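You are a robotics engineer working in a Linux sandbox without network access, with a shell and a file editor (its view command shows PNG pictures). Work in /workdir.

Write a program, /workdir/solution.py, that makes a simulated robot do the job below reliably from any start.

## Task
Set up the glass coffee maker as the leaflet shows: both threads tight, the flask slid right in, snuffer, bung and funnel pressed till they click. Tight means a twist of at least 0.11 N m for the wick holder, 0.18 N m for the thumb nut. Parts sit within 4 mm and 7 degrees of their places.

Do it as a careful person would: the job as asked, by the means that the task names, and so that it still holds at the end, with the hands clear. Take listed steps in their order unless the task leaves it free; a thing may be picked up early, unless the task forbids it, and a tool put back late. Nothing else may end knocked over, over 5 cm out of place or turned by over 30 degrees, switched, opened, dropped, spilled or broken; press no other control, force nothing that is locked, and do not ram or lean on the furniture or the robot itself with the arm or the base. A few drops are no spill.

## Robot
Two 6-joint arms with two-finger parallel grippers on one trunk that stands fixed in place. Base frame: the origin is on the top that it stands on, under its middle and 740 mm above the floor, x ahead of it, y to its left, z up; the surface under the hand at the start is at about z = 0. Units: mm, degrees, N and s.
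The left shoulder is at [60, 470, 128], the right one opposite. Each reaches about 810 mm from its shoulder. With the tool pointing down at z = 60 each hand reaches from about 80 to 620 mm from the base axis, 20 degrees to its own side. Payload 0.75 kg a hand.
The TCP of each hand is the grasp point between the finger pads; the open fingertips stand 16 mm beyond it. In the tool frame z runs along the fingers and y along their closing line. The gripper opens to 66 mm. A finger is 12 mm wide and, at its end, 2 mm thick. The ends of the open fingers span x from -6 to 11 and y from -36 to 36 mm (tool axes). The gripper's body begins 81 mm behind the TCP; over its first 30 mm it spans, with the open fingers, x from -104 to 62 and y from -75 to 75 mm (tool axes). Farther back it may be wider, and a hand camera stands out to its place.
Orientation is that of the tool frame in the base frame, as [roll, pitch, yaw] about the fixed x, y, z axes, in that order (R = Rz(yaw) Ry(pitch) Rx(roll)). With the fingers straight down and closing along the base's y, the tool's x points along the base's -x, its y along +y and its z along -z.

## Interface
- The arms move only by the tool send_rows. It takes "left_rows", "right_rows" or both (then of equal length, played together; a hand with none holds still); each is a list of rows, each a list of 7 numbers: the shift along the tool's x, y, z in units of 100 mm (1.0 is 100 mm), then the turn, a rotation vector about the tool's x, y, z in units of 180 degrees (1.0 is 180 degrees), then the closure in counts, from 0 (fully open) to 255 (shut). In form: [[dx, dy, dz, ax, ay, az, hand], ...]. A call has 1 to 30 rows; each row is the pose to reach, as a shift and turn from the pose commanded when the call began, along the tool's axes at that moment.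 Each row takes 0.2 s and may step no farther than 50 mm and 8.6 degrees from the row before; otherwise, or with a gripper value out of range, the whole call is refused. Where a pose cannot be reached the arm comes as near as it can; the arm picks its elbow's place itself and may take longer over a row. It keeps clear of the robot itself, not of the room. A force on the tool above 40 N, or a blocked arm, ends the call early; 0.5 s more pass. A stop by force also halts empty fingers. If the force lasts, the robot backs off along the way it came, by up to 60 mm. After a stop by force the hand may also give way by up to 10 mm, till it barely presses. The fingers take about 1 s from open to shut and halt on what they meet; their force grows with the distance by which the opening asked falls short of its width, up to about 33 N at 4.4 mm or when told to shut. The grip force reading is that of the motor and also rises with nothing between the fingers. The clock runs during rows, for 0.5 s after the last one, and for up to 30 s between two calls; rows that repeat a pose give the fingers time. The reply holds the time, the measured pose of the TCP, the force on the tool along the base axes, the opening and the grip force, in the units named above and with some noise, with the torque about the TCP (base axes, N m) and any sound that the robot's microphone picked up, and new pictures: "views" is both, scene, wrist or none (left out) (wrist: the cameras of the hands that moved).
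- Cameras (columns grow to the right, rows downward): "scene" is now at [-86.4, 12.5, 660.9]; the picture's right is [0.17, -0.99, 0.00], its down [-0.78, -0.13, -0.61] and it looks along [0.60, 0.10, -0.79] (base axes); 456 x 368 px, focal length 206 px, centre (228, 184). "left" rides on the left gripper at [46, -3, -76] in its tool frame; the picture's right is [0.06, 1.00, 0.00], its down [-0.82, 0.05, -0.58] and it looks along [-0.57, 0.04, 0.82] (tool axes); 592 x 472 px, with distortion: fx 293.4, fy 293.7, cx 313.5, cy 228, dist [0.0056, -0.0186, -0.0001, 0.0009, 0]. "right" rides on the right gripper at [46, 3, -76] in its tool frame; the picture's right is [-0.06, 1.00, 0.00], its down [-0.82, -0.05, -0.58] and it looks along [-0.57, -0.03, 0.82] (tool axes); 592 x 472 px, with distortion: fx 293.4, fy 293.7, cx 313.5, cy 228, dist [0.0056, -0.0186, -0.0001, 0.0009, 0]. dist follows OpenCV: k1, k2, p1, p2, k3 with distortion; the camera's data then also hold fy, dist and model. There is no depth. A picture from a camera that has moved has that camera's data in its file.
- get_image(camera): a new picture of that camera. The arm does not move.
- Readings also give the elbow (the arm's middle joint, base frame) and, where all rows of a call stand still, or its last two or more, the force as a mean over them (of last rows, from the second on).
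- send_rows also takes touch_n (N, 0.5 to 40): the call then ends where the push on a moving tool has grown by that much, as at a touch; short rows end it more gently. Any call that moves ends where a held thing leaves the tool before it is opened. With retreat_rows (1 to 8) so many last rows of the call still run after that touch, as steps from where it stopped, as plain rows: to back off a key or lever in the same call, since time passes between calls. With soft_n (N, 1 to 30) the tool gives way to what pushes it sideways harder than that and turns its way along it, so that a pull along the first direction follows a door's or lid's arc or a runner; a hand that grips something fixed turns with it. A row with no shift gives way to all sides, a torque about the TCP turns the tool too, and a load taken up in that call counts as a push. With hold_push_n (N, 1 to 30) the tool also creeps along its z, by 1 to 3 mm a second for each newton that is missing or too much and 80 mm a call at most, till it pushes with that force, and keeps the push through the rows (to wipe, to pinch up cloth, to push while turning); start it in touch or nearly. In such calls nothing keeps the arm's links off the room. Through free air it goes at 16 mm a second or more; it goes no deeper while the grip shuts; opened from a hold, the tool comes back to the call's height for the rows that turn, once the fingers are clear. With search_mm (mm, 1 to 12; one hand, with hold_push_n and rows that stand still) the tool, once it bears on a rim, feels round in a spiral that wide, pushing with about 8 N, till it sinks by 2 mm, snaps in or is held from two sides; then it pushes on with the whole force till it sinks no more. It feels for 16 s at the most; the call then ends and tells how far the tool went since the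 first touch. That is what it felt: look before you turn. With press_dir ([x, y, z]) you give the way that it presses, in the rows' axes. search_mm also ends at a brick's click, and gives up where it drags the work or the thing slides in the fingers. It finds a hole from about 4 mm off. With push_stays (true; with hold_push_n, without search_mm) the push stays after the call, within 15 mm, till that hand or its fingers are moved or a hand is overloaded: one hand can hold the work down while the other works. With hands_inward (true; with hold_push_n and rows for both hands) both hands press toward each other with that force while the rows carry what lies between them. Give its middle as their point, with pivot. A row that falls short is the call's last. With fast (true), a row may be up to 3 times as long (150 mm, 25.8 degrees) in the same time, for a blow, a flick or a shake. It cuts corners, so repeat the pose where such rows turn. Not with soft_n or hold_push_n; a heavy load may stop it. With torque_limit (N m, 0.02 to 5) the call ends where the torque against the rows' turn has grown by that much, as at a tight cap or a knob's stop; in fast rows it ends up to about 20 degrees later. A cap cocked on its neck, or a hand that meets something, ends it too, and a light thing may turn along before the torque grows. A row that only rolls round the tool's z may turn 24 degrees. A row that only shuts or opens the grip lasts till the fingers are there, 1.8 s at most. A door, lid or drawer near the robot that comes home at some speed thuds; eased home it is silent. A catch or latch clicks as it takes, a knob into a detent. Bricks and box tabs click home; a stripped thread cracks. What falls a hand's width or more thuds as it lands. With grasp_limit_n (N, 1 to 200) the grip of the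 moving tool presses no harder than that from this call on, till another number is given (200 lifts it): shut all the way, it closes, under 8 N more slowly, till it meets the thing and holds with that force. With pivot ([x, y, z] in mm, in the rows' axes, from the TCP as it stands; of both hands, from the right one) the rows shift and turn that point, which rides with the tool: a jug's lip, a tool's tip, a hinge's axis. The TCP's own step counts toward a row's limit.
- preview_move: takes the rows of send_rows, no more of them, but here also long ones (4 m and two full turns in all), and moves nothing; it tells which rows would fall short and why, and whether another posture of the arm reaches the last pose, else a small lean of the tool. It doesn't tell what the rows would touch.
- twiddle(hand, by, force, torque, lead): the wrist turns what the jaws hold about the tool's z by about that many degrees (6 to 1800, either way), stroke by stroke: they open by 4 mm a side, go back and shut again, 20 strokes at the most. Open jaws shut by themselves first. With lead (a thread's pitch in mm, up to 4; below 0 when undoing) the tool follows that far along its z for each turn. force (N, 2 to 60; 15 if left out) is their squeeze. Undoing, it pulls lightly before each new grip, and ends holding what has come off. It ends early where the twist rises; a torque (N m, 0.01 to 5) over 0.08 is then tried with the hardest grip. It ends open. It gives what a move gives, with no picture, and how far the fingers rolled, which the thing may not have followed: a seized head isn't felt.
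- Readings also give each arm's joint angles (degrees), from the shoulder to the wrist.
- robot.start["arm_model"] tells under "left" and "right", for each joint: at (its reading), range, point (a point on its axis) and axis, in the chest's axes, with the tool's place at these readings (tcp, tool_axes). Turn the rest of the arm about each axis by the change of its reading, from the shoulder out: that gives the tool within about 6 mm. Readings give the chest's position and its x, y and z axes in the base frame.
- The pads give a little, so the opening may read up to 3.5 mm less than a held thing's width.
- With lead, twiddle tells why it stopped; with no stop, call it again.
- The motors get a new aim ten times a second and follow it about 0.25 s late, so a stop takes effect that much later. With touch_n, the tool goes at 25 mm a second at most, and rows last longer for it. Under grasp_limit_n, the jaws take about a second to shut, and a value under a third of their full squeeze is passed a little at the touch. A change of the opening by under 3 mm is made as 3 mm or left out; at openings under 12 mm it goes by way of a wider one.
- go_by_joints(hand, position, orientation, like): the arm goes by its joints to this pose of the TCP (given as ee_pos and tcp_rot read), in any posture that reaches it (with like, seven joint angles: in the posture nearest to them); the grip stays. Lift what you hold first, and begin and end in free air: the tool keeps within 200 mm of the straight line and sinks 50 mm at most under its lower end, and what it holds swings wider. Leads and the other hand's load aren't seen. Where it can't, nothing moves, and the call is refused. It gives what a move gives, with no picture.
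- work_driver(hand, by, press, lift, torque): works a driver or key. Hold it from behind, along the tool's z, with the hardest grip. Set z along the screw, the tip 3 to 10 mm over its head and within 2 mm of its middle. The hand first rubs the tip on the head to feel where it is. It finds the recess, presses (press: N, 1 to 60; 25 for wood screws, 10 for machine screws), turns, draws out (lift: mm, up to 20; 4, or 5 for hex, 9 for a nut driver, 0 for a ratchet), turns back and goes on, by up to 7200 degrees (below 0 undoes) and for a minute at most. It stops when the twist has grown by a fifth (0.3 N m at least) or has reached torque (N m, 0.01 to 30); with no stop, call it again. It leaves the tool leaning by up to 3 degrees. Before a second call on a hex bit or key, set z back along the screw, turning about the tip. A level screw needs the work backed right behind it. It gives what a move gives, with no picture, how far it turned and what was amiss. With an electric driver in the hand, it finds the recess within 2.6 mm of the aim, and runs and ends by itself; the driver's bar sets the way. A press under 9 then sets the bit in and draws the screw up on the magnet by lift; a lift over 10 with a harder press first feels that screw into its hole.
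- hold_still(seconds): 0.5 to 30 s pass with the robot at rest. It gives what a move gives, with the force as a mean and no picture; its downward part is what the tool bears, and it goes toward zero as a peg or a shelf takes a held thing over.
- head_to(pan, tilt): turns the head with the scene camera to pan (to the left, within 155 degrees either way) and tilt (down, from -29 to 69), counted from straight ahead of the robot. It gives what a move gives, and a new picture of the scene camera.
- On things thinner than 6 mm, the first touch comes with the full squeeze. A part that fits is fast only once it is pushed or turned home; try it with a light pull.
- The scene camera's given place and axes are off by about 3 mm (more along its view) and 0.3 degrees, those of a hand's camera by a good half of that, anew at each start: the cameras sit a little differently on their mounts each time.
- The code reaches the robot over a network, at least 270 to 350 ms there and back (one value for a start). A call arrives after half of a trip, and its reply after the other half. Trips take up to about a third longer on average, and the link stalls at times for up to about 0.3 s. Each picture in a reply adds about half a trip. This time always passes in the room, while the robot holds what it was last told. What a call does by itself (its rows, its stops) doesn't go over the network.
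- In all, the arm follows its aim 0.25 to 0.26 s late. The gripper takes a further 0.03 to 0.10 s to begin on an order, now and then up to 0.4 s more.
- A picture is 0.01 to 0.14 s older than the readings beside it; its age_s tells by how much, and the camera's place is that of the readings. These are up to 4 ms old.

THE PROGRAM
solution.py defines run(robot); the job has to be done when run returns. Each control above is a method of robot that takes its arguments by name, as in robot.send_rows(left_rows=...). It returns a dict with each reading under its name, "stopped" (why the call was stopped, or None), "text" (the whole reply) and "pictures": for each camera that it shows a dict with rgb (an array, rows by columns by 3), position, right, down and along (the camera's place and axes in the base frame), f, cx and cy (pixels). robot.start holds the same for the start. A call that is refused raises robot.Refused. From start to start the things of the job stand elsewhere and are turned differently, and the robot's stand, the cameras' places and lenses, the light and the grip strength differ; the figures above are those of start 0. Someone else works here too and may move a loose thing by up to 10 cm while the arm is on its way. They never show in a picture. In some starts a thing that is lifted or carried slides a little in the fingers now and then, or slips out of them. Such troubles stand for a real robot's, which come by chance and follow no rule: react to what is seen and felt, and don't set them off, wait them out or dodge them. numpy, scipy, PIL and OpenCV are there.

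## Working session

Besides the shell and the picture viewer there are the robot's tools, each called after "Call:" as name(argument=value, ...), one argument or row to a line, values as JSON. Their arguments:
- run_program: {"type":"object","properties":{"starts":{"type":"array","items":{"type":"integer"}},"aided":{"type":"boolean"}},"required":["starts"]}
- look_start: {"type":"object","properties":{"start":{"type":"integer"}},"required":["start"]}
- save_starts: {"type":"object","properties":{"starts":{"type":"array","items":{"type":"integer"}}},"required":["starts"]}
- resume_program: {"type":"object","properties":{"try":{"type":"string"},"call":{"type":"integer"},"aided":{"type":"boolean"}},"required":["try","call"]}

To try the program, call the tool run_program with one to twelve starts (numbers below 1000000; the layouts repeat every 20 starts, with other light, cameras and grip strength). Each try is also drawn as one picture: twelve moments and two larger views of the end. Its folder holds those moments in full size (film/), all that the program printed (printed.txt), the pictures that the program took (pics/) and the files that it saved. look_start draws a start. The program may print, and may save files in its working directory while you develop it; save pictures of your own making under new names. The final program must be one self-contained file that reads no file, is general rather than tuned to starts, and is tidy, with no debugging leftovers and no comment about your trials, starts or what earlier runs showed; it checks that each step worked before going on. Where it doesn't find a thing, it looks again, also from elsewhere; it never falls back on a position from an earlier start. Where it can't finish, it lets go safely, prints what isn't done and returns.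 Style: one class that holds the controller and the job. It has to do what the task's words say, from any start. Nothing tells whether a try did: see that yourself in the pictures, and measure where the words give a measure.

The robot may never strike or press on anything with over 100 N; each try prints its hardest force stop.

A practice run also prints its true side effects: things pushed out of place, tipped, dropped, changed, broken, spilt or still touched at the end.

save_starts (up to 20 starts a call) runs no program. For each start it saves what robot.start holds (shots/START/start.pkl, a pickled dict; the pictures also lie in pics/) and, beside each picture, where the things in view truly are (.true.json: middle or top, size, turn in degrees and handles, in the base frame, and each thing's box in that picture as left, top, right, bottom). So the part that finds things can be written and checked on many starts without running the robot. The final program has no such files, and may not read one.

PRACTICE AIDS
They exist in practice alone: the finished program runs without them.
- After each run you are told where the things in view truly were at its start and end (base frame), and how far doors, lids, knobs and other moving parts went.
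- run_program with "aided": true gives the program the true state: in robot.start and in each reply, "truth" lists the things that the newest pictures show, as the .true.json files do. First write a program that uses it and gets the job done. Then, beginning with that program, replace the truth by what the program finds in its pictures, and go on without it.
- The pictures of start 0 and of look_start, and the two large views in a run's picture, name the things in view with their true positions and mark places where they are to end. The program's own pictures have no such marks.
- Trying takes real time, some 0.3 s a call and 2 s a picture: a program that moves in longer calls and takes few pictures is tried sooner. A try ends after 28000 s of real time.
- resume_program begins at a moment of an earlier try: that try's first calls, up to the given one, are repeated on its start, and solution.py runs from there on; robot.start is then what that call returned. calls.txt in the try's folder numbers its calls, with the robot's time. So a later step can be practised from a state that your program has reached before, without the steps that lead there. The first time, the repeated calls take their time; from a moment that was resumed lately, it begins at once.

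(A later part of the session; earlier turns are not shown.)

View /workdir/pics/a.png

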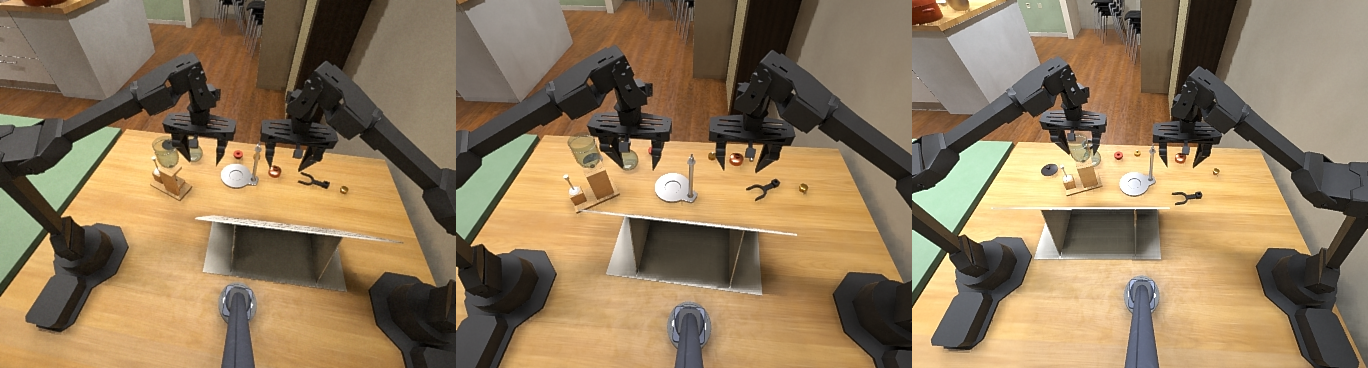

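```bash
cd /workdir && wc -l src/*.py dev/*.py && cat mk.sh && cat src/d_task.py
```

```text
   220 src/a_geometry.py
   179 src/b_shapes.py
   183 src/c_vision.py
    69 src/d_task.py
   361 src/e_world.py
   234 src/f_motion.py
    74 src/g_survey.py
   371 src/h_skills.py
    12 dev/an1.py
    11 dev/an2.py
    20 dev/an3.py
     7 dev/an4.py
    18 dev/an5.py
    28 dev/base0.py
    25 dev/bp.py
    72 dev/cal0.py
    61 dev/cal1.py
     9 dev/ck.py
    32 dev/col.py
    24 dev/col2.py
    21 dev/e1.py
    18 dev/e10.py
    19 dev/e11.py
    29 dev/e12.py
    27 dev/e13.py
     9 dev/e14.py
    20 dev/e15.py
    26 dev/e16.py
    23 dev/e2.py
    13 dev/e3.py
    15 dev/e4.py
    25 dev/e5.py
    18 dev/e6.py
    15 dev/e7.py
    20 dev/e8.py
     9 dev/e9.py
     3 dev/ed.py
    20 dev/fake.py
    19 dev/fo.py
    18 dev/fo1.py
    78 dev/harness.py
    20 dev/idx.py
    62 dev/kin.py
    16 dev/kin0.py
     9 dev/lay.py
     8 dev/m1.py
    12 dev/m2.py
   225 dev/mot0.py
    14 dev/off.py
    13 dev/ov.py
    82 dev/phys0.py
    13 dev/plot.py
    12 dev/sc.py
     7 dev/sc1.py
    13 dev/sc2.py
    14 dev/sc3.py
     8 dev/sc4.py
    13 dev/show.py
    17 dev/t1.py
    30 dev/t10.py
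    47 dev/t11.py
    13 dev/t12.py
    11 dev/t13.py
     7 dev/t14.py
     9 dev/t15.py
    22 dev/t16.py
    12 dev/t17.py
    15 dev/t18.py
     9 dev/t2.py
    11 dev/t3.py
    14 dev/t4.py
    11 dev/t5.py
     9 dev/t6.py
     5 dev/t7.py
    18 dev/t8.py
     9 dev/t9.py
    16 dev/truth.py
    10 dev/tsurvey.py
    23 dev/v.py
   119 dev/vis0.py
     8 dev/zoom.py
  3441 total
cat src/[a-z]_*.py ${1:+dev/harness.py dev/$1.py} > solution.py; python3 -c "import solution"
rm -f log.txt looks.pkl sends.pkl


# --------------------------------------------------------------- the task

# What a part goes on, its pose there, how far above that it begins to enter, the height and width at which it is
# gripped, and the push that seats it. Threaded parts are given where they rest on the start of their threads.
Step = namedtuple("Step", "base seat entry grip width push")
STEPS = {
    BURNER: Step(STAND, shift(0, 0, 6), 6, 17, 52, 4),
    WICK: Step(BURNER, shift(0, 0, 30.5), 5.5, 12.5, 30.6, 4),
    SNUFFER: Step(WICK, shift(0, 0, 14.8), 12.2, 13, 18, 24),
    BRACKET: Step(STAND, POST @ shift(0, 0, 176), 31, 12, 23.2, 5),
    NUT: Step(STAND, POST @ shift(0, 0, 201.7), 5.3, 16, 27.6, 4),
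    FLASK: Step(BRACKET, shift(72, 0, -100), 4, 121.5, 51.8, 0),
    BUNG: Step(FLASK, shift(0, 0, 113.7), 12.3, 25, 42, 28),
    FUNNEL: Step(BUNG, shift(0, 0, -88.3), 112, 212, 2.5, 30),
    ROD: Step(FUNNEL, shift(0, 0, 90), 127, 110, 13, 0),
    LID: Step(FUNNEL, shift(0, 0, 212), 5, 28, 20.4, 0),
}
CLICKING = (SNUFFER, BUNG, FUNNEL)
LEEWAY = {BUNG: 1.0, FUNNEL: 1.3, ROD: 2.5}

# Degrees till a thread seats, mm a turn, N m a degree from there on, the twist to reach and the push while turning.
Thread = namedtuple("Thread", "run pitch stiffness twist push")
THREADS = {WICK: Thread(720, 2, 0.007, 0.16, 17), NUT: Thread(2160, 1, 0.013, 0.29, 3)}

# How far things may give way, along and about their own axes, when something is fitted onto them.
PLAY = {STAND: (2, 2, 0, 0, 0, 1.5), BURNER: (0.7, 0.7, 0, 0, 0, 0), BRACKET: (0.2, 0.2, 0, 0.3, 0.5, 0.7),
        FLASK: (1.5, 1.5, 0.2, 1, 1, 0)}
RIM, NECK = 32.5, 105


def approach(name):
    """A part's way to its seat, as offsets from there; it is lined up at the second and let go at the last."""
    if name == FLASK:
        return np.array([(85, 0, 4), (55, 0, 4), (-1.5, 0, 4), (-1.5, 0, -1)])
    entry = STEPS[name].entry
    return np.outer([entry + (25 if entry < 100 else 15), entry + 3, 24 * (name == ROD)], UP)


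def loose_gap(name):
    return max(STEPS[name].width + 11, 24)


def backed(pose, mm):
    """A tool pose drawn back and up."""
    return shift(np.multiply.outer(mm, UP / 2)) @ pose @ shift(np.multiply.outer(mm, -UP / 2))


def nose(name):
    """The point of a part that has to find its way in."""
    return UP * NECK * (name == FLASK)


def grasp_of(name, heading, tilt, aside=0):
    """The tool's pose in a part's frame; the pads rise with the tilt, so that the fingers reach no lower."""
    angle = np.radians(np.abs(tilt))
    height = STEPS[name].grip + np.maximum(8 * np.cos(angle) + 6 * np.sin(angle) - 8, 0) * (name != FUNNEL)
    return spin(Z, heading) @ hand_pose(np.stack(np.broadcast_arrays(0, aside, height), -1), 0, tilt)


def grasps_of(name):
    """Kinds of grasp with their drawbacks; in each, the tool's poses that differ by a turn about the part's axis."""
    headings = np.arange(0, 360, 15)
    if name == FUNNEL:
        return [(abs(tilt - 50) / 2, grasp_of(name, headings, tilt, aside))
                for tilt in (40, 45, 50, 55, 60) for aside in (-RIM, RIM)]
    turns = [[0], [180]] if name == BRACKET else [headings]
    return [(max(tilt / 4, -tilt / 2), grasp_of(name, turn, tilt)) for tilt in (-30, -20, -10, 0, 10, 20, 30, 40, 45, 50, 55, 60) for turn in turns]
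```

```bash
cd /workdir && cat src/f_motion.py
```

```text
    # ------------------------------------------------------------- moving

    def read(self, reply):
        self.reply = reply
        self.heard += "".join(line for line in reply["text"].splitlines() if "heard" in line)
        for hand in HANDS:
            pose = shift(reply[hand + "_ee_pos"])
            pose[:3, :3] = Rotation.from_euler("xyz", reply[hand + "_tcp_rot"], degrees=True).as_matrix()
            joints = inverse(self.shoulder[hand], pose)
            self.forget_drift(hand, joints - self.joints.get(hand, joints))
            self.read_tool[hand], self.joints[hand], self.gap[hand] = pose, joints, reply[hand + "_finger_gap"]

    def resync(self, hand):
        """Take the arm to be at rest and unloaded, so that its reading tells its order."""
        self.order[hand], self.slack[hand] = self.joints[hand] - SAG * own_weight(self.joints[hand]), np.zeros(6)

    def send(self, hand, orders, **options):
        """Play joint orders as rows; true if they ran to their end."""
        ends = np.vstack([self.order[hand], orders])
        tools = links(self.shoulder[hand], ends)[:, 6]
        steps = six_of(inv(tools[:-1]) @ tools[1:])
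        counts = np.maximum(norm(steps[:, :3]) / 42, norm(steps[:, 3:]) / 7.5).astype(int) + 1
        orders = np.vstack([np.linspace(a, b, count + 1)[1:] for a, b, count in zip(ends, ends[1:], counts)])
        closure = round(255 * (1 - self.opening[hand] / WIDEST))
        for first in range(0, len(orders), 30):
            batch = np.vstack([self.order[hand], orders[first:first + 30]])
            poses = links(self.shoulder[hand], batch)[:, 6]
            steps = six_of(inv(poses[0]) @ poses[1:]) / np.repeat([100, 180], 3)
            self.read(self.robot.send_rows(**{hand + "_rows": [[*step, closure] for step in steps.tolist()]}, **options))
            self.order[hand] = batch[-1]
            halted = self.reply["stopped"] or "out of reach" in self.reply["text"]
            if halted:
                self.resync(hand)
            self.mind_load(hand)
            if halted:
                return False
        return True

    def mind_load(self, hand):
        """Notice when the fingers have shut on nothing."""
        name = self.held(hand)
        if name and self.gap[hand] < 1:
            self.put(name, None, shift(self.pose(name)[:3, 3] * [1, 1, 0]), np.zeros(6))
            self.lost.add(name)
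            raise RuntimeError(f"the {name} slipped out of the fingers")

    def grip(self, hand, opening):
        opening = min(opening, WIDEST)
        if opening != self.opening[hand]:
            self.opening[hand] = opening
            self.send(hand, self.order[hand][None])

    def orders_for(self, hand, path):
        """The orders that make the joints' readings go on from the first of a path despite friction and sag."""
        at, orders = path[0], []
        for joints in path[1:]:
            moving = np.abs(joints - at) > 0.04
            self.came[hand] = np.where(moving, np.sign(joints - at), self.came[hand])
            self.slack[hand] = np.where(moving, FRICTION * self.came[hand], self.slack[hand])
            at = np.where(moving, joints, at)
            orders.append(at + self.slack[hand])
        return np.array(orders) - SAG * own_weight(path[1:])

    def drive(self, hand, path):
        """Follow a path of joint readings through free air, and ease off at its end so that the arm does not creep."""
        orders = self.orders_for(hand, np.vstack([self.joints[hand], path]))
        arrived = self.send(hand, np.vstack([orders, orders[-1], orders[-1] - self.slack[hand]]))
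        self.resync(hand)
        if not arrived:
            raise RuntimeError(f"the {hand} arm was stopped: {self.reply['stopped'] or 'out of reach'}")

    def glide(self, hand, goal, step=8.0):
        """Go straight to a pose."""
        self.drive(hand, self.solve(hand, line(self.pose(hand), goal, step, 3)))

    def settle(self, hand, goal, onward, tip=PAD[:3, 3], within=0.6):
        """Bring a point of the tool onto its line; each joint arrives the way that it will go on."""
        target = self.solve(hand, goal)
        ahead = self.solve(hand, shift(10 * onward) @ goal) - target
        sense = np.where(np.where(np.abs(ahead) > 0.1, ahead, self.came[hand]) >= 0, 1, -1)
        for _ in range(5):
            miss = moved(goal, tip) - moved(self.pose(hand), tip)
            against = self.came[hand] != sense
            if norm(np.cross(miss, onward)) < within and abs(miss @ onward) < 2 * within and not against[:3].any():
                break
            back = sense * (0.15 + FRICTION / 2) * (against | ((target - self.joints[hand]) * sense < 0.04))
            self.drive(hand, target - np.outer([1, 1, 0.6, 0.25, 0], back))
            within *= 1.15

    def bearing(self, hand, joints, force, tip=PAD[:3, 3]):
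        """What to add to the joints' orders so that a point of the tool exerts a force."""
        frames = self.true_links(hand, joints)
        return COMPLIANCE * joint_torques(frames, moved(frames[..., 6, :, :], tip), force)

    def press(self, hand, force, tip=PAD[:3, 3], correction=0):
        """Make a point of the tool exert a force from where it is, and no other."""
        joints = self.joints[hand]
        load = self.bearing(hand, joints, force, tip)
        self.slack[hand] = FRICTION * np.sign(load) * (np.abs(load) > norm(force) / 100)
        order = joints + correction + load + self.slack[hand] - SAG * own_weight(joints)
        self.send(hand, np.linspace(self.order[hand], order, 4)[[1, 2, 3, 3]])

    def follow(self, hand, way):
        """Go along a charted way, slowly at both ends."""
        dense = np.vstack([way[:1]] + [np.linspace(a, b, 41)[1:] for a, b in zip(way, way[1:])])
        tools = unchart(self.shoulder[hand], dense)
        path, steps = self.solve(hand, tools), six_of(inv(tools[:-1]) @ tools[1:])
        effort = np.max([norm(steps[:, :3]) / 30, norm(steps[:, 3:]) / 6, np.abs(np.diff(path, axis=0)).max(1) / 7], 0)
        gone = np.r_[0, np.cumsum(effort + 1e-9)]
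        count = int(gone[-1]) + 4
        pace = np.minimum(np.minimum(np.arange(1, count + 1) / 2, np.arange(count, 0, -1) / 4), 1)
        marks = np.cumsum(pace) / pace.sum() * gone[-1]
        self.drive(hand, np.stack([np.interp(marks, gone, angles) for angles in path.T], -1))

    def route(self, hand, goal, margin=18.0):
        """Charted corners of a short, clear way to a pose, or None: trees grow from both ends till they meet."""
        shoulder = self.shoulder[hand]
        ends = np.array([chart(shoulder, self.pose(hand)), chart(shoulder, goal)])

        def rooms(charted):
            joints = self.solve(hand, unchart(shoulder, charted))
            return np.minimum(self.clearance(hand, joints).min(1), margin + 4 * joint_room(joints))

        at_ends = rooms(ends)

        def clear(starts, stops):
            """The margin may dwindle toward an end that lies close to something."""
            verdicts = np.ones(len(starts), bool)
            for spacing in (70, 10):
                legs = [np.linspace(a, b, int(norm((b - a) * CHART_SCALE) / spacing) + 3)
                        for a, b in zip(starts[verdicts], stops[verdicts])]
                if legs:
                    path = np.vstack(legs)
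                    needed = (at_ends[:, None] - 1 + 0.15 * cdist(ends * CHART_SCALE, path * CHART_SCALE)).min(0)
                    verdicts[verdicts] = np.logical_and.reduceat(rooms(path) >= np.minimum(margin, needed),
                                                                 np.cumsum([0] + [len(leg) for leg in legs[:-1]]))
            return verdicts

        trees, tried = ([ends[:1]], [ends[1:]]), set()
        for attempt in range(14):
            tips = [np.array([way[-1] for way in tree]) for tree in trees]
            lengths = [np.array([norm(np.diff(way, axis=0) * CHART_SCALE).sum() for way in tree]) for tree in trees]
            cost = cdist(tips[0] * CHART_SCALE, tips[1] * CHART_SCALE) + lengths[0][:, None] + lengths[1]
            cost *= self.random.uniform(1, 1 + attempt / 8, cost.shape)
            pairs = [pair for pair in zip(*np.unravel_index(cost.argsort(None), cost.shape)) if pair not in tried][:24]
            tried.update(pairs)
            first, second = np.array(pairs, int).reshape(-1, 2).T
            for index in np.flatnonzero(clear(tips[0][first], tips[1][second])):
                way, kept = np.vstack([trees[0][first[index]], trees[1][second[index]][::-1]]), [0]
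                while kept[-1] < len(way) - 1:
                    later = np.arange(kept[-1] + 1, len(way))
                    kept.append(later[clear(way[[kept[-1]] * len(later)], way[later])].max(initial=later[0]))
                return way[kept]
            for tree, own, others in zip(trees, tips, tips[::-1]):
                roots = self.random.integers(len(tree), size=16)
                shoots = own[roots] + ((self.random.normal(size=(16, 6)) * [6, 50, 50, 15, 0, 0] + [0, 0, 90, 0, 0, 0])
                                       * self.random.uniform(0, 1.4, (16, 1)))
                shoots += (self.random.choice(others, 16) - shoots) * self.random.uniform(0, 1, (16, 6)) ** 4
                if not self.held(hand) or attempt > 6:
                    shoots[:, 5] += self.random.normal(size=16) * 15
                tree += [np.vstack([tree[root], shoot])
                         for root, shoot, fine in zip(roots, shoots, clear(own[roots], shoots)) if fine]
        return None

    def limbs(self, hand, joints, riders=np.zeros((0, 4))):
        """Centres and radii of balls that cover an arm and its hand, and of those that ride on the tool."""
        frames, balls = self.true_links(hand, joints), np.vstack([HAND_BALLS, riders])
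        arm = np.stack([moved(frames[..., link, :, :], centre) for link, centre, _ in ARM_BALLS], -2)
        return (np.concatenate([arm, carry(frames[..., 6, :, :], balls[:, :3])], -2),
                np.r_[[radius for _, _, radius in ARM_BALLS], balls[:, 3]])

    def riders(self, hand, gap=None, ignore=()):
        """Balls that cover the fingers and what they hold."""
        load = [carry(self.within(hand, name), HULLS[name]) for name in self.family(hand)[1:] if name not in ignore]
        return np.vstack([finger_balls(self.gap[hand] if gap is None else gap)]
                         + [np.c_[points, np.ones(len(points))] for points in load])

    def clearance(self, hand, joints, riders=None, ignore=(), partner=None):
        """For each posture and ball of an arm, its room from anything else; the bulky balls keep more.

        The other arm is taken in the postures given as partner, else as it stands.
        """
        centres, radii = self.limbs(hand, joints, self.riders(hand) if riders is None else riders)
        radii[:ARM_END] += 8
        radii[ARM_END:HAND_END] += 2
        inside = np.minimum(centres[..., 1] - self.sides[0], self.sides[1] - centres[..., 1]) + OVERHANG + 8
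        room = np.minimum(centres[..., 2], inside) - radii
        things = [(SHAPES[name], self.pose(name), BULK[name], 0) for name in THINGS
                  if name not in (*ignore, *self.family(hand))]
        things += [(TRUNK, np.eye(4), 700, 0)]
        things += [(ARM_BASE, shift(self.shoulder[side] * [1, 1, 0]), 200, ARM_END * (side == hand)) for side in HANDS]
        for solids, pose, size, first in things:
            near = norm(centres - pose[:3, 3]) < size + radii + 30
            near[:, :first] = False
            gaps = distance_to(solids, carry(inv(pose), centres[near])) - radii[np.nonzero(near)[1]]
            room[near] = np.minimum(room[near], gaps)
        room = np.minimum(room, beyond(self.leaflet, centres) - radii - 10)
        body, upper = slice(ARM_END, HAND_END), slice(0, ARM_END - 6, 2)
        own = norm(centres[:, body, None] - centres[:, None, upper]) - radii[upper]
        room[:, body] = np.minimum(room[:, body], own.min(-1) - radii[body] + 10)
        for posture in [self.joints[OTHER[hand]]] if partner is None else partner:
            others, sizes = self.limbs(OTHER[hand], posture, finger_balls(self.gap[OTHER[hand]]))
            near = norm(centres[..., None, :] - others[[6, 14, ARM_END + 3]]).min(-1) < 280
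            apart = (cdist(centres[near], others) - sizes).min(-1) - radii[np.nonzero(near)[1]] - 8
            room[near] = np.minimum(room[near], apart)
        return room

    def trouble(self, hand, poses, **surroundings):
        """For each row of tool poses, how near its worst one comes to a joint's end or to anything else."""
        joints = self.solve(hand, poses)
        slack = joint_room(joints).min(1)
        costs = np.where(slack > 0, 15 * np.exp(-np.abs(slack) / 3), np.inf)
        for first in range(0, (slack > 0).sum(), 50):
            rows = np.flatnonzero(slack > 0)[first:first + 50]
            room = self.clearance(hand, joints[rows].reshape(-1, 6), **surroundings)
            room[:, HAND_END:] += 5 * (room[:, HAND_END:] > 0)
            room = room.reshape(len(rows), -1)
            costs[rows] += np.where(room.min(1) > 0, np.sqrt((3000 * np.exp(-np.abs(room) / 2.5)).sum(1)), np.inf)
        return costs

    def go_to_best(self, hand, poses, costs):
        """Travel to the cheapest of some poses that a way leads to; gives its index."""
        costs = costs + self.random.normal(size=len(costs)) * self.daring
        for _ in range(4):
            best = costs.argmin()
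            if costs[best] == np.inf:
                break
            way = self.route(hand, poses[best])
            if way is not None:
                self.follow(hand, way)
                return best
            costs[norm(six_of(inv(poses[best]) @ poses) * [1, 1, 1, 3, 3, 3]) < 90] = np.inf
        raise RuntimeError(f"no clear way for the {hand} arm")
```

```bash
cd /workdir && cat src/h_skills.py
```

```text
    # ------------------------------------------------------------ fitting

    def seat_of(self, name):
        """Where a part belongs on its base, turned about its own axis as it is now."""
        seat = STEPS[name].seat
        if name in THREADS:
            seat = seat @ shift(-UP * THREADS[name].pitch * min(self.turned[name], THREADS[name].run) / 360)
        return seat @ spin(Z, heading_of(inv(seat) @ self.within(STEPS[name].base, name)) * (name != BRACKET))

    def misfit(self, name, offset=np.zeros(3)):
        """How far a part's nose is from its place, in its base's axes, and how far the part leans."""
        actual, wanted = self.within(STEPS[name].base, name), shift(offset) @ self.seat_of(name)
        return moved(actual, nose(name)) - moved(wanted, nose(name)), lean_of(inv(wanted) @ actual)

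    def sits(self, name):
        miss, lean = self.misfit(name)
        return abs(miss[2]) < min(STEPS[name].entry / 2, 3) and norm(miss[:2]) < 3 and lean < 4

    def aim(self, hand, name, offset):
        """The tool's pose that brings its part to an offset from the seat."""
        return self.pose(STEPS[name].base) @ shift(offset) @ self.seat_of(name) @ inv(self.within(hand, name))

    def disturb(self):
        """Allow that the stand and what sits loosely on it have given way."""
        for name in set(self.family(STAND)).intersection(PLAY):
            self.loosen(name, PLAY[name], shift(nose(name)))

    def allow_slip(self, hand, name, scale=1.0):
        self.loosen(name, scale * np.array([2, 0.3, 2, 1, 4, 1]), inv(self.within(hand, name)) @ PAD)

    def check_load(self, hand, name):
        """See how a part lies in the fingers now."""
        for scale in (1, 3):
            self.allow_slip(hand, name, scale)
            if name in self.look(hand).seen:
                return
        raise RuntimeError(f"the {name} does not show between the fingers")

    def placings(self, hand, name, grasps, **surroundings):
        """For tool poses in a part's frame, where the tool begins its way to the seat and what that way costs."""
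        step = STEPS[name]
        poses = self.pose(step.base) @ shift(approach(name)) @ step.seat @ grasps[:, None]
        poses = np.concatenate([poses, backed(poses[:, -1:], 35)], 1)
        costs = self.trouble(hand, poses, riders=finger_balls(loose_gap(name)), ignore=[name], **surroundings)
        if name == FUNNEL:  # pressed from the side of the fork's mouth, it does not drive the flask out
            costs += 6 - 6 * (inv(self.pose(BRACKET) @ STEPS[FLASK].seat) @ poses[:, -2] @ PAD)[:, 0, 3] / RIM
        return poses[:, 0], costs

    def go_over(self, name):
        """Choose the hand and grasp that suit both picking a part and placing it, and go there."""
        gap, lift = min(STEPS[name].width + 24, WIDEST), shift(UP * max(40, STEPS[name].entry + 13))
        options = {}
        for hand in HANDS:
            options[hand] = []
            for drawback, grasps in grasps_of(name):
                poses = self.pose(name) @ grasps
                costs = self.trouble(hand, backed(poses[:, None], [0, 25, 70]), riders=finger_balls(gap), partner=[])
                costs += self.trouble(hand, (lift @ poses)[:, None], ignore=[name], partner=[])
                if costs.min() < np.inf:
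                    costs += drawback + self.placings(hand, name, grasps, partner=[])[1].min()
                options[hand].append(costs)
        grasps = np.vstack([grasps for _, grasps in grasps_of(name)])
        hand = min(HANDS, key=lambda hand: np.concatenate(options[hand]).min() + self.daring * self.random.normal())
        self.park(OTHER[hand])
        self.grip(hand, gap)
        poses = backed(self.pose(name) @ grasps, 70)
        return hand, grasps[self.go_to_best(hand, poses, np.concatenate(options[hand]))], lift

    def shut_on(self, hand, name, grasp):
        goal = self.pose(name) @ grasp
        self.settle(hand, goal, unit(goal[:3, 2] - UP))
        self.grip(hand, 0)
        if not max(0.7 * STEPS[name].width, 1) < self.gap[hand] < STEPS[name].width + 5:
            raise RuntimeError(f"the fingers missed the {name}")

    def pick(self, name):
        """Take a part and lift it; gives the hand that has it."""
        self.seek(name)
        planned = self.pose(name)
        hand, grasp, lift = self.go_over(name)
        for back in (22, 5):
            if name not in self.look(hand).seen or norm((self.pose(name) - planned)[:3, 3]) > 15:
                raise RuntimeError(f"the {name} is not where it was")
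            self.glide(hand, backed(self.pose(name) @ grasp, back))
        self.shut_on(hand, name, grasp)
        self.attach(name, hand)
        self.base[name] = shift(0, -(self.base[name] @ grasp)[1, 3], 0) @ self.base[name]
        self.glide(hand, lift @ self.pose(hand))
        self.check_load(hand, name)
        return hand

    def doubt_at_nose(self, name):
        """The level direction in which a part's nose is least sure against its base, as long as the doubt."""
        pose, slope = self.relation(STEPS[name].base, name)
        slope = (self.pose(name)[:3, :3] @ (slope[:3] + np.cross(np.radians(slope[3:]).T, nose(name)).T))[:2]
        values, vectors = np.linalg.eigh(slope @ self.doubt @ slope.T)
        return np.r_[vectors[:, 1], 0] * np.sqrt(values[1])

    def watch(self, hand, name):
        """Let the free hand look from the side at where the other's part goes in; true if it found a place for that."""
        way = approach(name)
        point = moved(self.pose(STEPS[name].base) @ shift(way[-2]) @ STEPS[name].seat, nose(name))
        postures = self.solve(hand, self.aim(hand, name, way))
        self.grip(OTHER[hand], WIDEST)
        try:
            self.peer(OTHER[hand], point, 150, 20, unit(self.doubt_at_nose(name)), postures)
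        except RuntimeError:
            self.park(OTHER[hand])
            return False
        return True

    def line_up(self, hand, name):
        """Carry a part to the start of its way in; gives the hands whose cameras see it there."""
        self.seek(STAND)
        self.park(OTHER[hand])
        turns = spin(Z, np.arange(0, 360, 360 if name == BRACKET else 10))
        self.go_to_best(hand, *self.placings(hand, name, turns @ inv(self.within(hand, name))))
        self.check_load(hand, name)
        cameras = [hand] + [OTHER[hand]] * self.watch(hand, name)
        way, leeway = approach(name), LEEWAY.get(name, 0.7)
        onward = self.pose(STEPS[name].base)[:3, :3] @ unit(way[2] - way[1])
        for attempt in range(6):
            tip = moved(self.within(hand, name), nose(name))
            self.glide(hand, self.aim(hand, name, way[1] - unit(way[2] - way[1]) * 4))
            self.settle(hand, self.aim(hand, name, way[1]), onward, tip, leeway - 0.1)
            self.allow_slip(hand, name, 0.05)
            seen = [thing for camera in cameras for thing in self.look(camera).seen]
            if name not in seen or STEPS[name].base not in seen and STAND not in seen:
                raise RuntimeError(f"the {name} and its place do not show together")
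            if norm(self.doubt_at_nose(name)) > leeway - 0.1 and attempt < 2:
                cameras = [hand] + [OTHER[hand]] * self.watch(hand, name)
            if norm(np.cross(self.misfit(name, way[1])[0], unit(way[2] - way[1]))) < leeway + 0.1 * attempt:
                return cameras
        raise RuntimeError(f"the {name} does not come into line")

    def way_in(self, hand, name):
        """A held part's approach; the rod is let go as low as the fingers reach into the funnel."""
        way = approach(name)
        if name == ROD:
            lower = way[-1] - np.outer(np.arange(2, 18, 2), UP)
            room = self.clearance(hand, self.solve(hand, self.aim(hand, name, lower)), finger_balls(loose_gap(name)))
            way[-1] -= 2 * UP * (room.min(1) > 3).sum()
        return way

    def slide_in(self, hand, name, way):
        """Move a lined-up part along its way in, in short steps, as far as it goes freely; true if it has entered."""
        offsets = np.vstack([np.linspace(a, b, int(norm(b - a) / 2.3) + 2)[1:] for a, b in zip(way[1:], way[2:])])
        onward = unit(way[2] - way[1])
        offsets -= way[1] + onward * (onward @ self.misfit(name, way[1])[0])
        goals = shift(offsets @ self.pose(STEPS[name].base)[:3, :3].T) @ self.pose(hand)
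        orders = self.orders_for(hand, np.vstack([self.joints[hand], self.solve(hand, goals)]))
        for rows in np.array_split(np.arange(len(goals)), (len(goals) + 2) // 3):
            if not self.send(hand, orders[[*rows, rows[-1]]]) or norm((self.pose(hand) - goals[rows[-1]])[:3, 3]) > 7:
                break
        return norm(self.misfit(name, way[-1])[0]) < np.clip(STEPS[name].entry - 3, 4, 12)

    def level_with(self, hand, pose):
        """A pose raised or lowered to the tool's present height."""
        return shift(UP * (self.pose(hand) - pose)[2, 3]) @ pose

    def clicked(self):
        return self.heard.rfind("snap") > self.heard.rfind("pop")

    def press_home(self, hand, name):
        """Press a part into its seat, harder and harder till it clicks, while the hand is kept on its line."""
        start, correction = self.pose(hand), 0
        aim = moved(self.pose(FLASK), nose(FLASK)) - (start @ PAD)[:3, 3]  # so that the flask does not tip in the fork
        way = unit(aim) if name == FUNNEL else -UP
        for force in np.arange(4, STEPS[name].push + 1, 2):
            strayed = self.solve(hand, self.level_with(hand, start)) - self.joints[hand]
            correction += 0.7 * strayed
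            self.press(hand, force * way, correction=strayed + correction)
            if self.clicked():
                break
        self.press(hand, np.zeros(3))

    def push_in(self, name):
        """Push the flask back to the end of the fork with shut fingers, if it has crept out."""
        if self.misfit(name)[0][0] < 1:
            return
        headings, tilts = np.mgrid[100:261:10, 40:71:5].reshape(2, -1)
        touches = STEPS[name].seat @ hand_pose((26, 0, 119), headings, tilts) @ inv(PAD)
        out = shift(self.misfit(name)[0][0] + 12, 0, 0)
        poses = self.pose(BRACKET) @ np.stack([backed(out @ touches, 30), out @ touches, touches], 1)
        costs = {hand: self.trouble(hand, poses, riders=finger_balls(0), ignore=[name], partner=[])
                 + np.abs(headings - 180) / 20 for hand in HANDS}
        hand = min(HANDS, key=lambda hand: costs[hand].min() + self.daring * self.random.normal())
        self.park(OTHER[hand])
        self.grip(hand, 0)
        touch = touches[self.go_to_best(hand, poses[:, 0], costs[hand])]
        self.look(hand)
        for pose in (out @ touch, touch, touch, out @ touch, backed(out @ touch, 30)):
            self.glide(hand, self.pose(BRACKET) @ pose, 3)
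        self.disturb()
        self.loosen(name, (out[0, 3] / 2, 0, 0, 0, 0, 0), inv(self.within(BRACKET, name)))
        self.grip(hand, WIDEST)
        if name not in self.look(hand).seen or not self.sits(name):
            raise RuntimeError(f"the {name} does not go right in")
        self.settle_in(name)

    def install(self, name):
        """Put a part in its place and see that it stays there."""
        hand = self.parent[name] if self.parent[name] in HANDS else self.pick(name)
        cameras = self.line_up(hand, name)
        above, way, self.heard = self.pose(hand), self.way_in(hand, name), ""
        entered = self.slide_in(hand, name, way)
        if entered:
            self.press_home(hand, name)
        self.disturb()
        self.allow_slip(hand, name, 0.5)
        for camera in cameras:
            self.look(camera)
        if not entered or not (name in (*CLICKING, ROD) or self.sits(name)):
            self.glide(hand, above, 4)
            raise RuntimeError(f"the {name} did not go in")
        self.attach(name, STEPS[name].base)
        if name == ROD:  # it drops the last bit and the funnel's throat centres it
            self.put(name, FUNNEL, STEPS[name].seat, (0.5, 0.5, 1, 0.5, 0.5, 0))
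        self.grip(hand, loose_gap(name))
        self.glide(hand, backed(self.pose(hand), 35))
        self.disturb()
        self.loosen(name, (1, 1, 1.5, 2, 2, name == BRACKET), shift(nose(name)))
        seen = [thing for camera in cameras for thing in self.look(camera).seen]
        if not (self.clicked() if name in CLICKING else name in seen and self.sits(name)):
            raise RuntimeError(f"the {name} is not home")
        self.settle_in(name)
        self.park(OTHER[hand])

    def settle_in(self, name):
        doubts = np.add(PLAY.get(name, 0), (0.4, 0.4, 0.3, 0.5, 1.5, 1) if name == BRACKET else (0.4, 0.4, 0.3, 0.5, 0.5, np.inf))
        self.pin(name, STEPS[name].base, self.seat_of(name), doubts)

    # ----------------------------------------------------------- screwing

    def widest_stroke(self, name):
        """The hand that can turn a part farthest in one go, and its poses in the part's frame along that stroke."""
        strokes = []
        for hand in HANDS:
            azimuth = chart(self.shoulder[hand], self.pose(name))[0] - heading_of(self.pose(name))
            for tilt in range(-20, 41, 5):
                grasps = grasp_of(name, azimuth + np.arange(175, -180, -5), tilt)
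                joints = self.solve(hand, self.pose(name) @ grasps)
                room = self.clearance(hand, joints, finger_balls(loose_gap(name)), [name], [])
                fine = (joint_room(joints) > 4) & (room.min(1) > 2) & (room[:, :HAND_END].min(1) > 8)
                fine[1:] &= np.abs(np.diff(joints, axis=0)).max(1) < 12
                for first, end in np.flatnonzero(np.diff(np.r_[0, fine, 0])).reshape(-1, 2):
                    spare = max(end - first - 45, 0) // 2
                    worth = end - first - 2 * spare - abs(tilt) + self.daring * self.random.normal()
                    strokes += [(worth, hand, grasps[first + spare:end - spare])] * int(end - first > 6)
        if not strokes:
            raise RuntimeError(f"neither hand has room to turn the {name}")
        return max(strokes, key=lambda stroke: stroke[0])[1:]

    def hold_stand(self, hand, partner):
        """Press the stand's foot onto the table with shut fingers."""
        self.grip(hand, 0)
        places, headings, tilts = np.mgrid[-90:91:30, -180:180:20, 10:51:10].reshape(3, -1)
        tips = moved(spin(Z, places), (45, 0, 14)) + np.outer(6 * np.sin(np.radians(tilts)), UP)
        touches = hand_pose(tips, headings, tilts) @ inv(PAD)
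        poses = self.pose(STAND) @ shift(np.outer([40, 8], UP)) @ touches[:, None]
        costs = self.trouble(hand, poses, partner=partner) + np.abs(places) / 30 + np.abs(tilts - 30) / 10
        touch = touches[self.go_to_best(hand, poses[:, 0], costs)]
        self.look(hand)
        self.glide(hand, self.pose(STAND) @ touch, 4)
        for force in (5, 10, 12):
            self.press(hand, -force * UP, 2 * PAD[:3, 3])

    def twist(self, hand):
        """The torque about the upright that the tool's roll joint feels."""
        axis = self.read_tool[hand][:3, 2]
        return axis @ self.reply[hand + "_torque"] / axis[2]

    def swing(self, hand, name, tool, start, end, push=0, **options):
        """Turn the tool clockwise about a part's axis, between two angles from a pose; true if it got there."""
        angles = np.r_[np.linspace(start, end, int(abs(end - start) / 7) + 2), end]
        centre = shift(self.pose(name)[:3, 3])
        path = self.solve(hand, centre @ spin(Z, -angles) @ inv(centre) @ tool)
        return self.send(hand, self.orders_for(hand, path) + self.bearing(hand, path[1:], -push * UP), **options)

    def stroke(self, hand, name, span, idle):
        """Turn a gripped part, step by step once it nears its seat; true when it is tight."""
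        thread, tool, angle, twist = THREADS[name], self.pose(hand), 0, 0
        self.press(hand, -thread.push * UP)
        while angle < span:
            free = thread.run - 120 - self.turned[name]
            step = min(span - angle, max(free, 0.6 * (thread.twist - twist) / thread.stiffness, 3))
            guard = {"torque_limit": 0.1} if step > 20 else {}
            if not self.swing(hand, name, self.level_with(hand, tool), angle, angle + step, thread.push, **guard):
                self.turned[name] = max(self.turned[name], thread.run - 120)
                return False
            angle += step
            self.turned[name] += step
            expected = twist + thread.stiffness * step * (twist > 0.08 and not guard)
            felt = self.twist(hand) - idle
            twist = (expected + felt) / 2
            if min(twist, felt + 0.03) > thread.twist:
                return True
        return False

    def screw(self, name):
        """Turn a part down its thread, stroke by stroke, till it is tight."""
        hand, grasps = self.widest_stroke(name)
        span, gap = 5 * (len(grasps) - 1), loose_gap(name)
        self.park(OTHER[hand])
        if name == NUT:  # the post stands at the stand's edge, where a push on the nut would not keep the stand still
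            self.hold_stand(OTHER[hand], [self.joints[hand], *self.solve(hand, self.pose(name) @ grasps[::6])])
        self.grip(hand, gap)
        middle = len(grasps) // 2
        self.go_to_best(hand, backed(self.pose(name) @ grasps[[middle]], 35), np.zeros(1))
        self.look(hand)
        self.glide(hand, self.pose(name) @ grasps[middle], 5)
        tool, idle = self.pose(hand), []
        for angle in range(0, 15, 3):
            self.swing(hand, name, tool, angle, angle + 3)
            idle.append(self.twist(hand))
        tight = False
        while not tight:
            if self.turned[name] > THREADS[name].run + 720:
                raise RuntimeError(f"the {name} does not get tight")
            turned = (heading_of(self.pose(name) @ grasps[0]) - heading_of(self.pose(hand)) + 30) % 360 - 30
            self.swing(hand, name, self.pose(name) @ grasps[0], turned, 0)
            self.press(hand, np.zeros(3))
            self.resync(hand)
            self.look(hand)
            self.shut_on(hand, name, grasps[0])
            tight = self.stroke(hand, name, span, np.mean(idle))
            self.press(hand, np.zeros(3))
            self.grip(hand, gap)
            self.disturb()
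            self.base[name][2, 3] = self.seat_of(name)[2, 3]
        self.glide(hand, backed(self.pose(hand), 35))
        self.loosen(name, (0.5, 0.5, 2, 1, 1, 0))
        if name == NUT:  # it has drawn the bracket level
            self.loosen(BRACKET, (0, 0, 0.3, 1, 2, 1.5))
        if name not in self.look(hand).seen or not self.sits(name):
            raise RuntimeError(f"the {name} is not screwed down")
        self.settle_in(name)

    # ------------------------------------------------------------ the job

    def withdraw(self):
        """Let go of whatever is not being carried, and back away from it."""
        for hand in HANDS:
            if not self.held(hand) and self.clearance(hand, self.joints[hand][None]).min() < 8:
                self.press(hand, np.zeros(3))
                self.grip(hand, max(self.opening[hand], self.gap[hand] + 15))
                self.glide(hand, backed(self.pose(hand), 35))

    def persist(self, action, name):
        """Try a step till it works, each time more freely."""
        for attempt in range(8):
            self.daring = 3 * attempt
            try:
                self.withdraw()
                return action(name)
            except (RuntimeError, self.robot.Refused) as mishap:
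                print(f"{name}: {mishap}")
        raise RuntimeError(f"gave up on the {name}")

    def work(self):
        self.begin()
        for name in STEPS:
            self.persist(self.install, name)
            if name in THREADS:
                self.persist(self.screw, name)
            if name in self.family(FLASK):
                self.persist(self.push_in, FLASK)
        self.withdraw()
        for hand in HANDS:
            self.park(hand)
```

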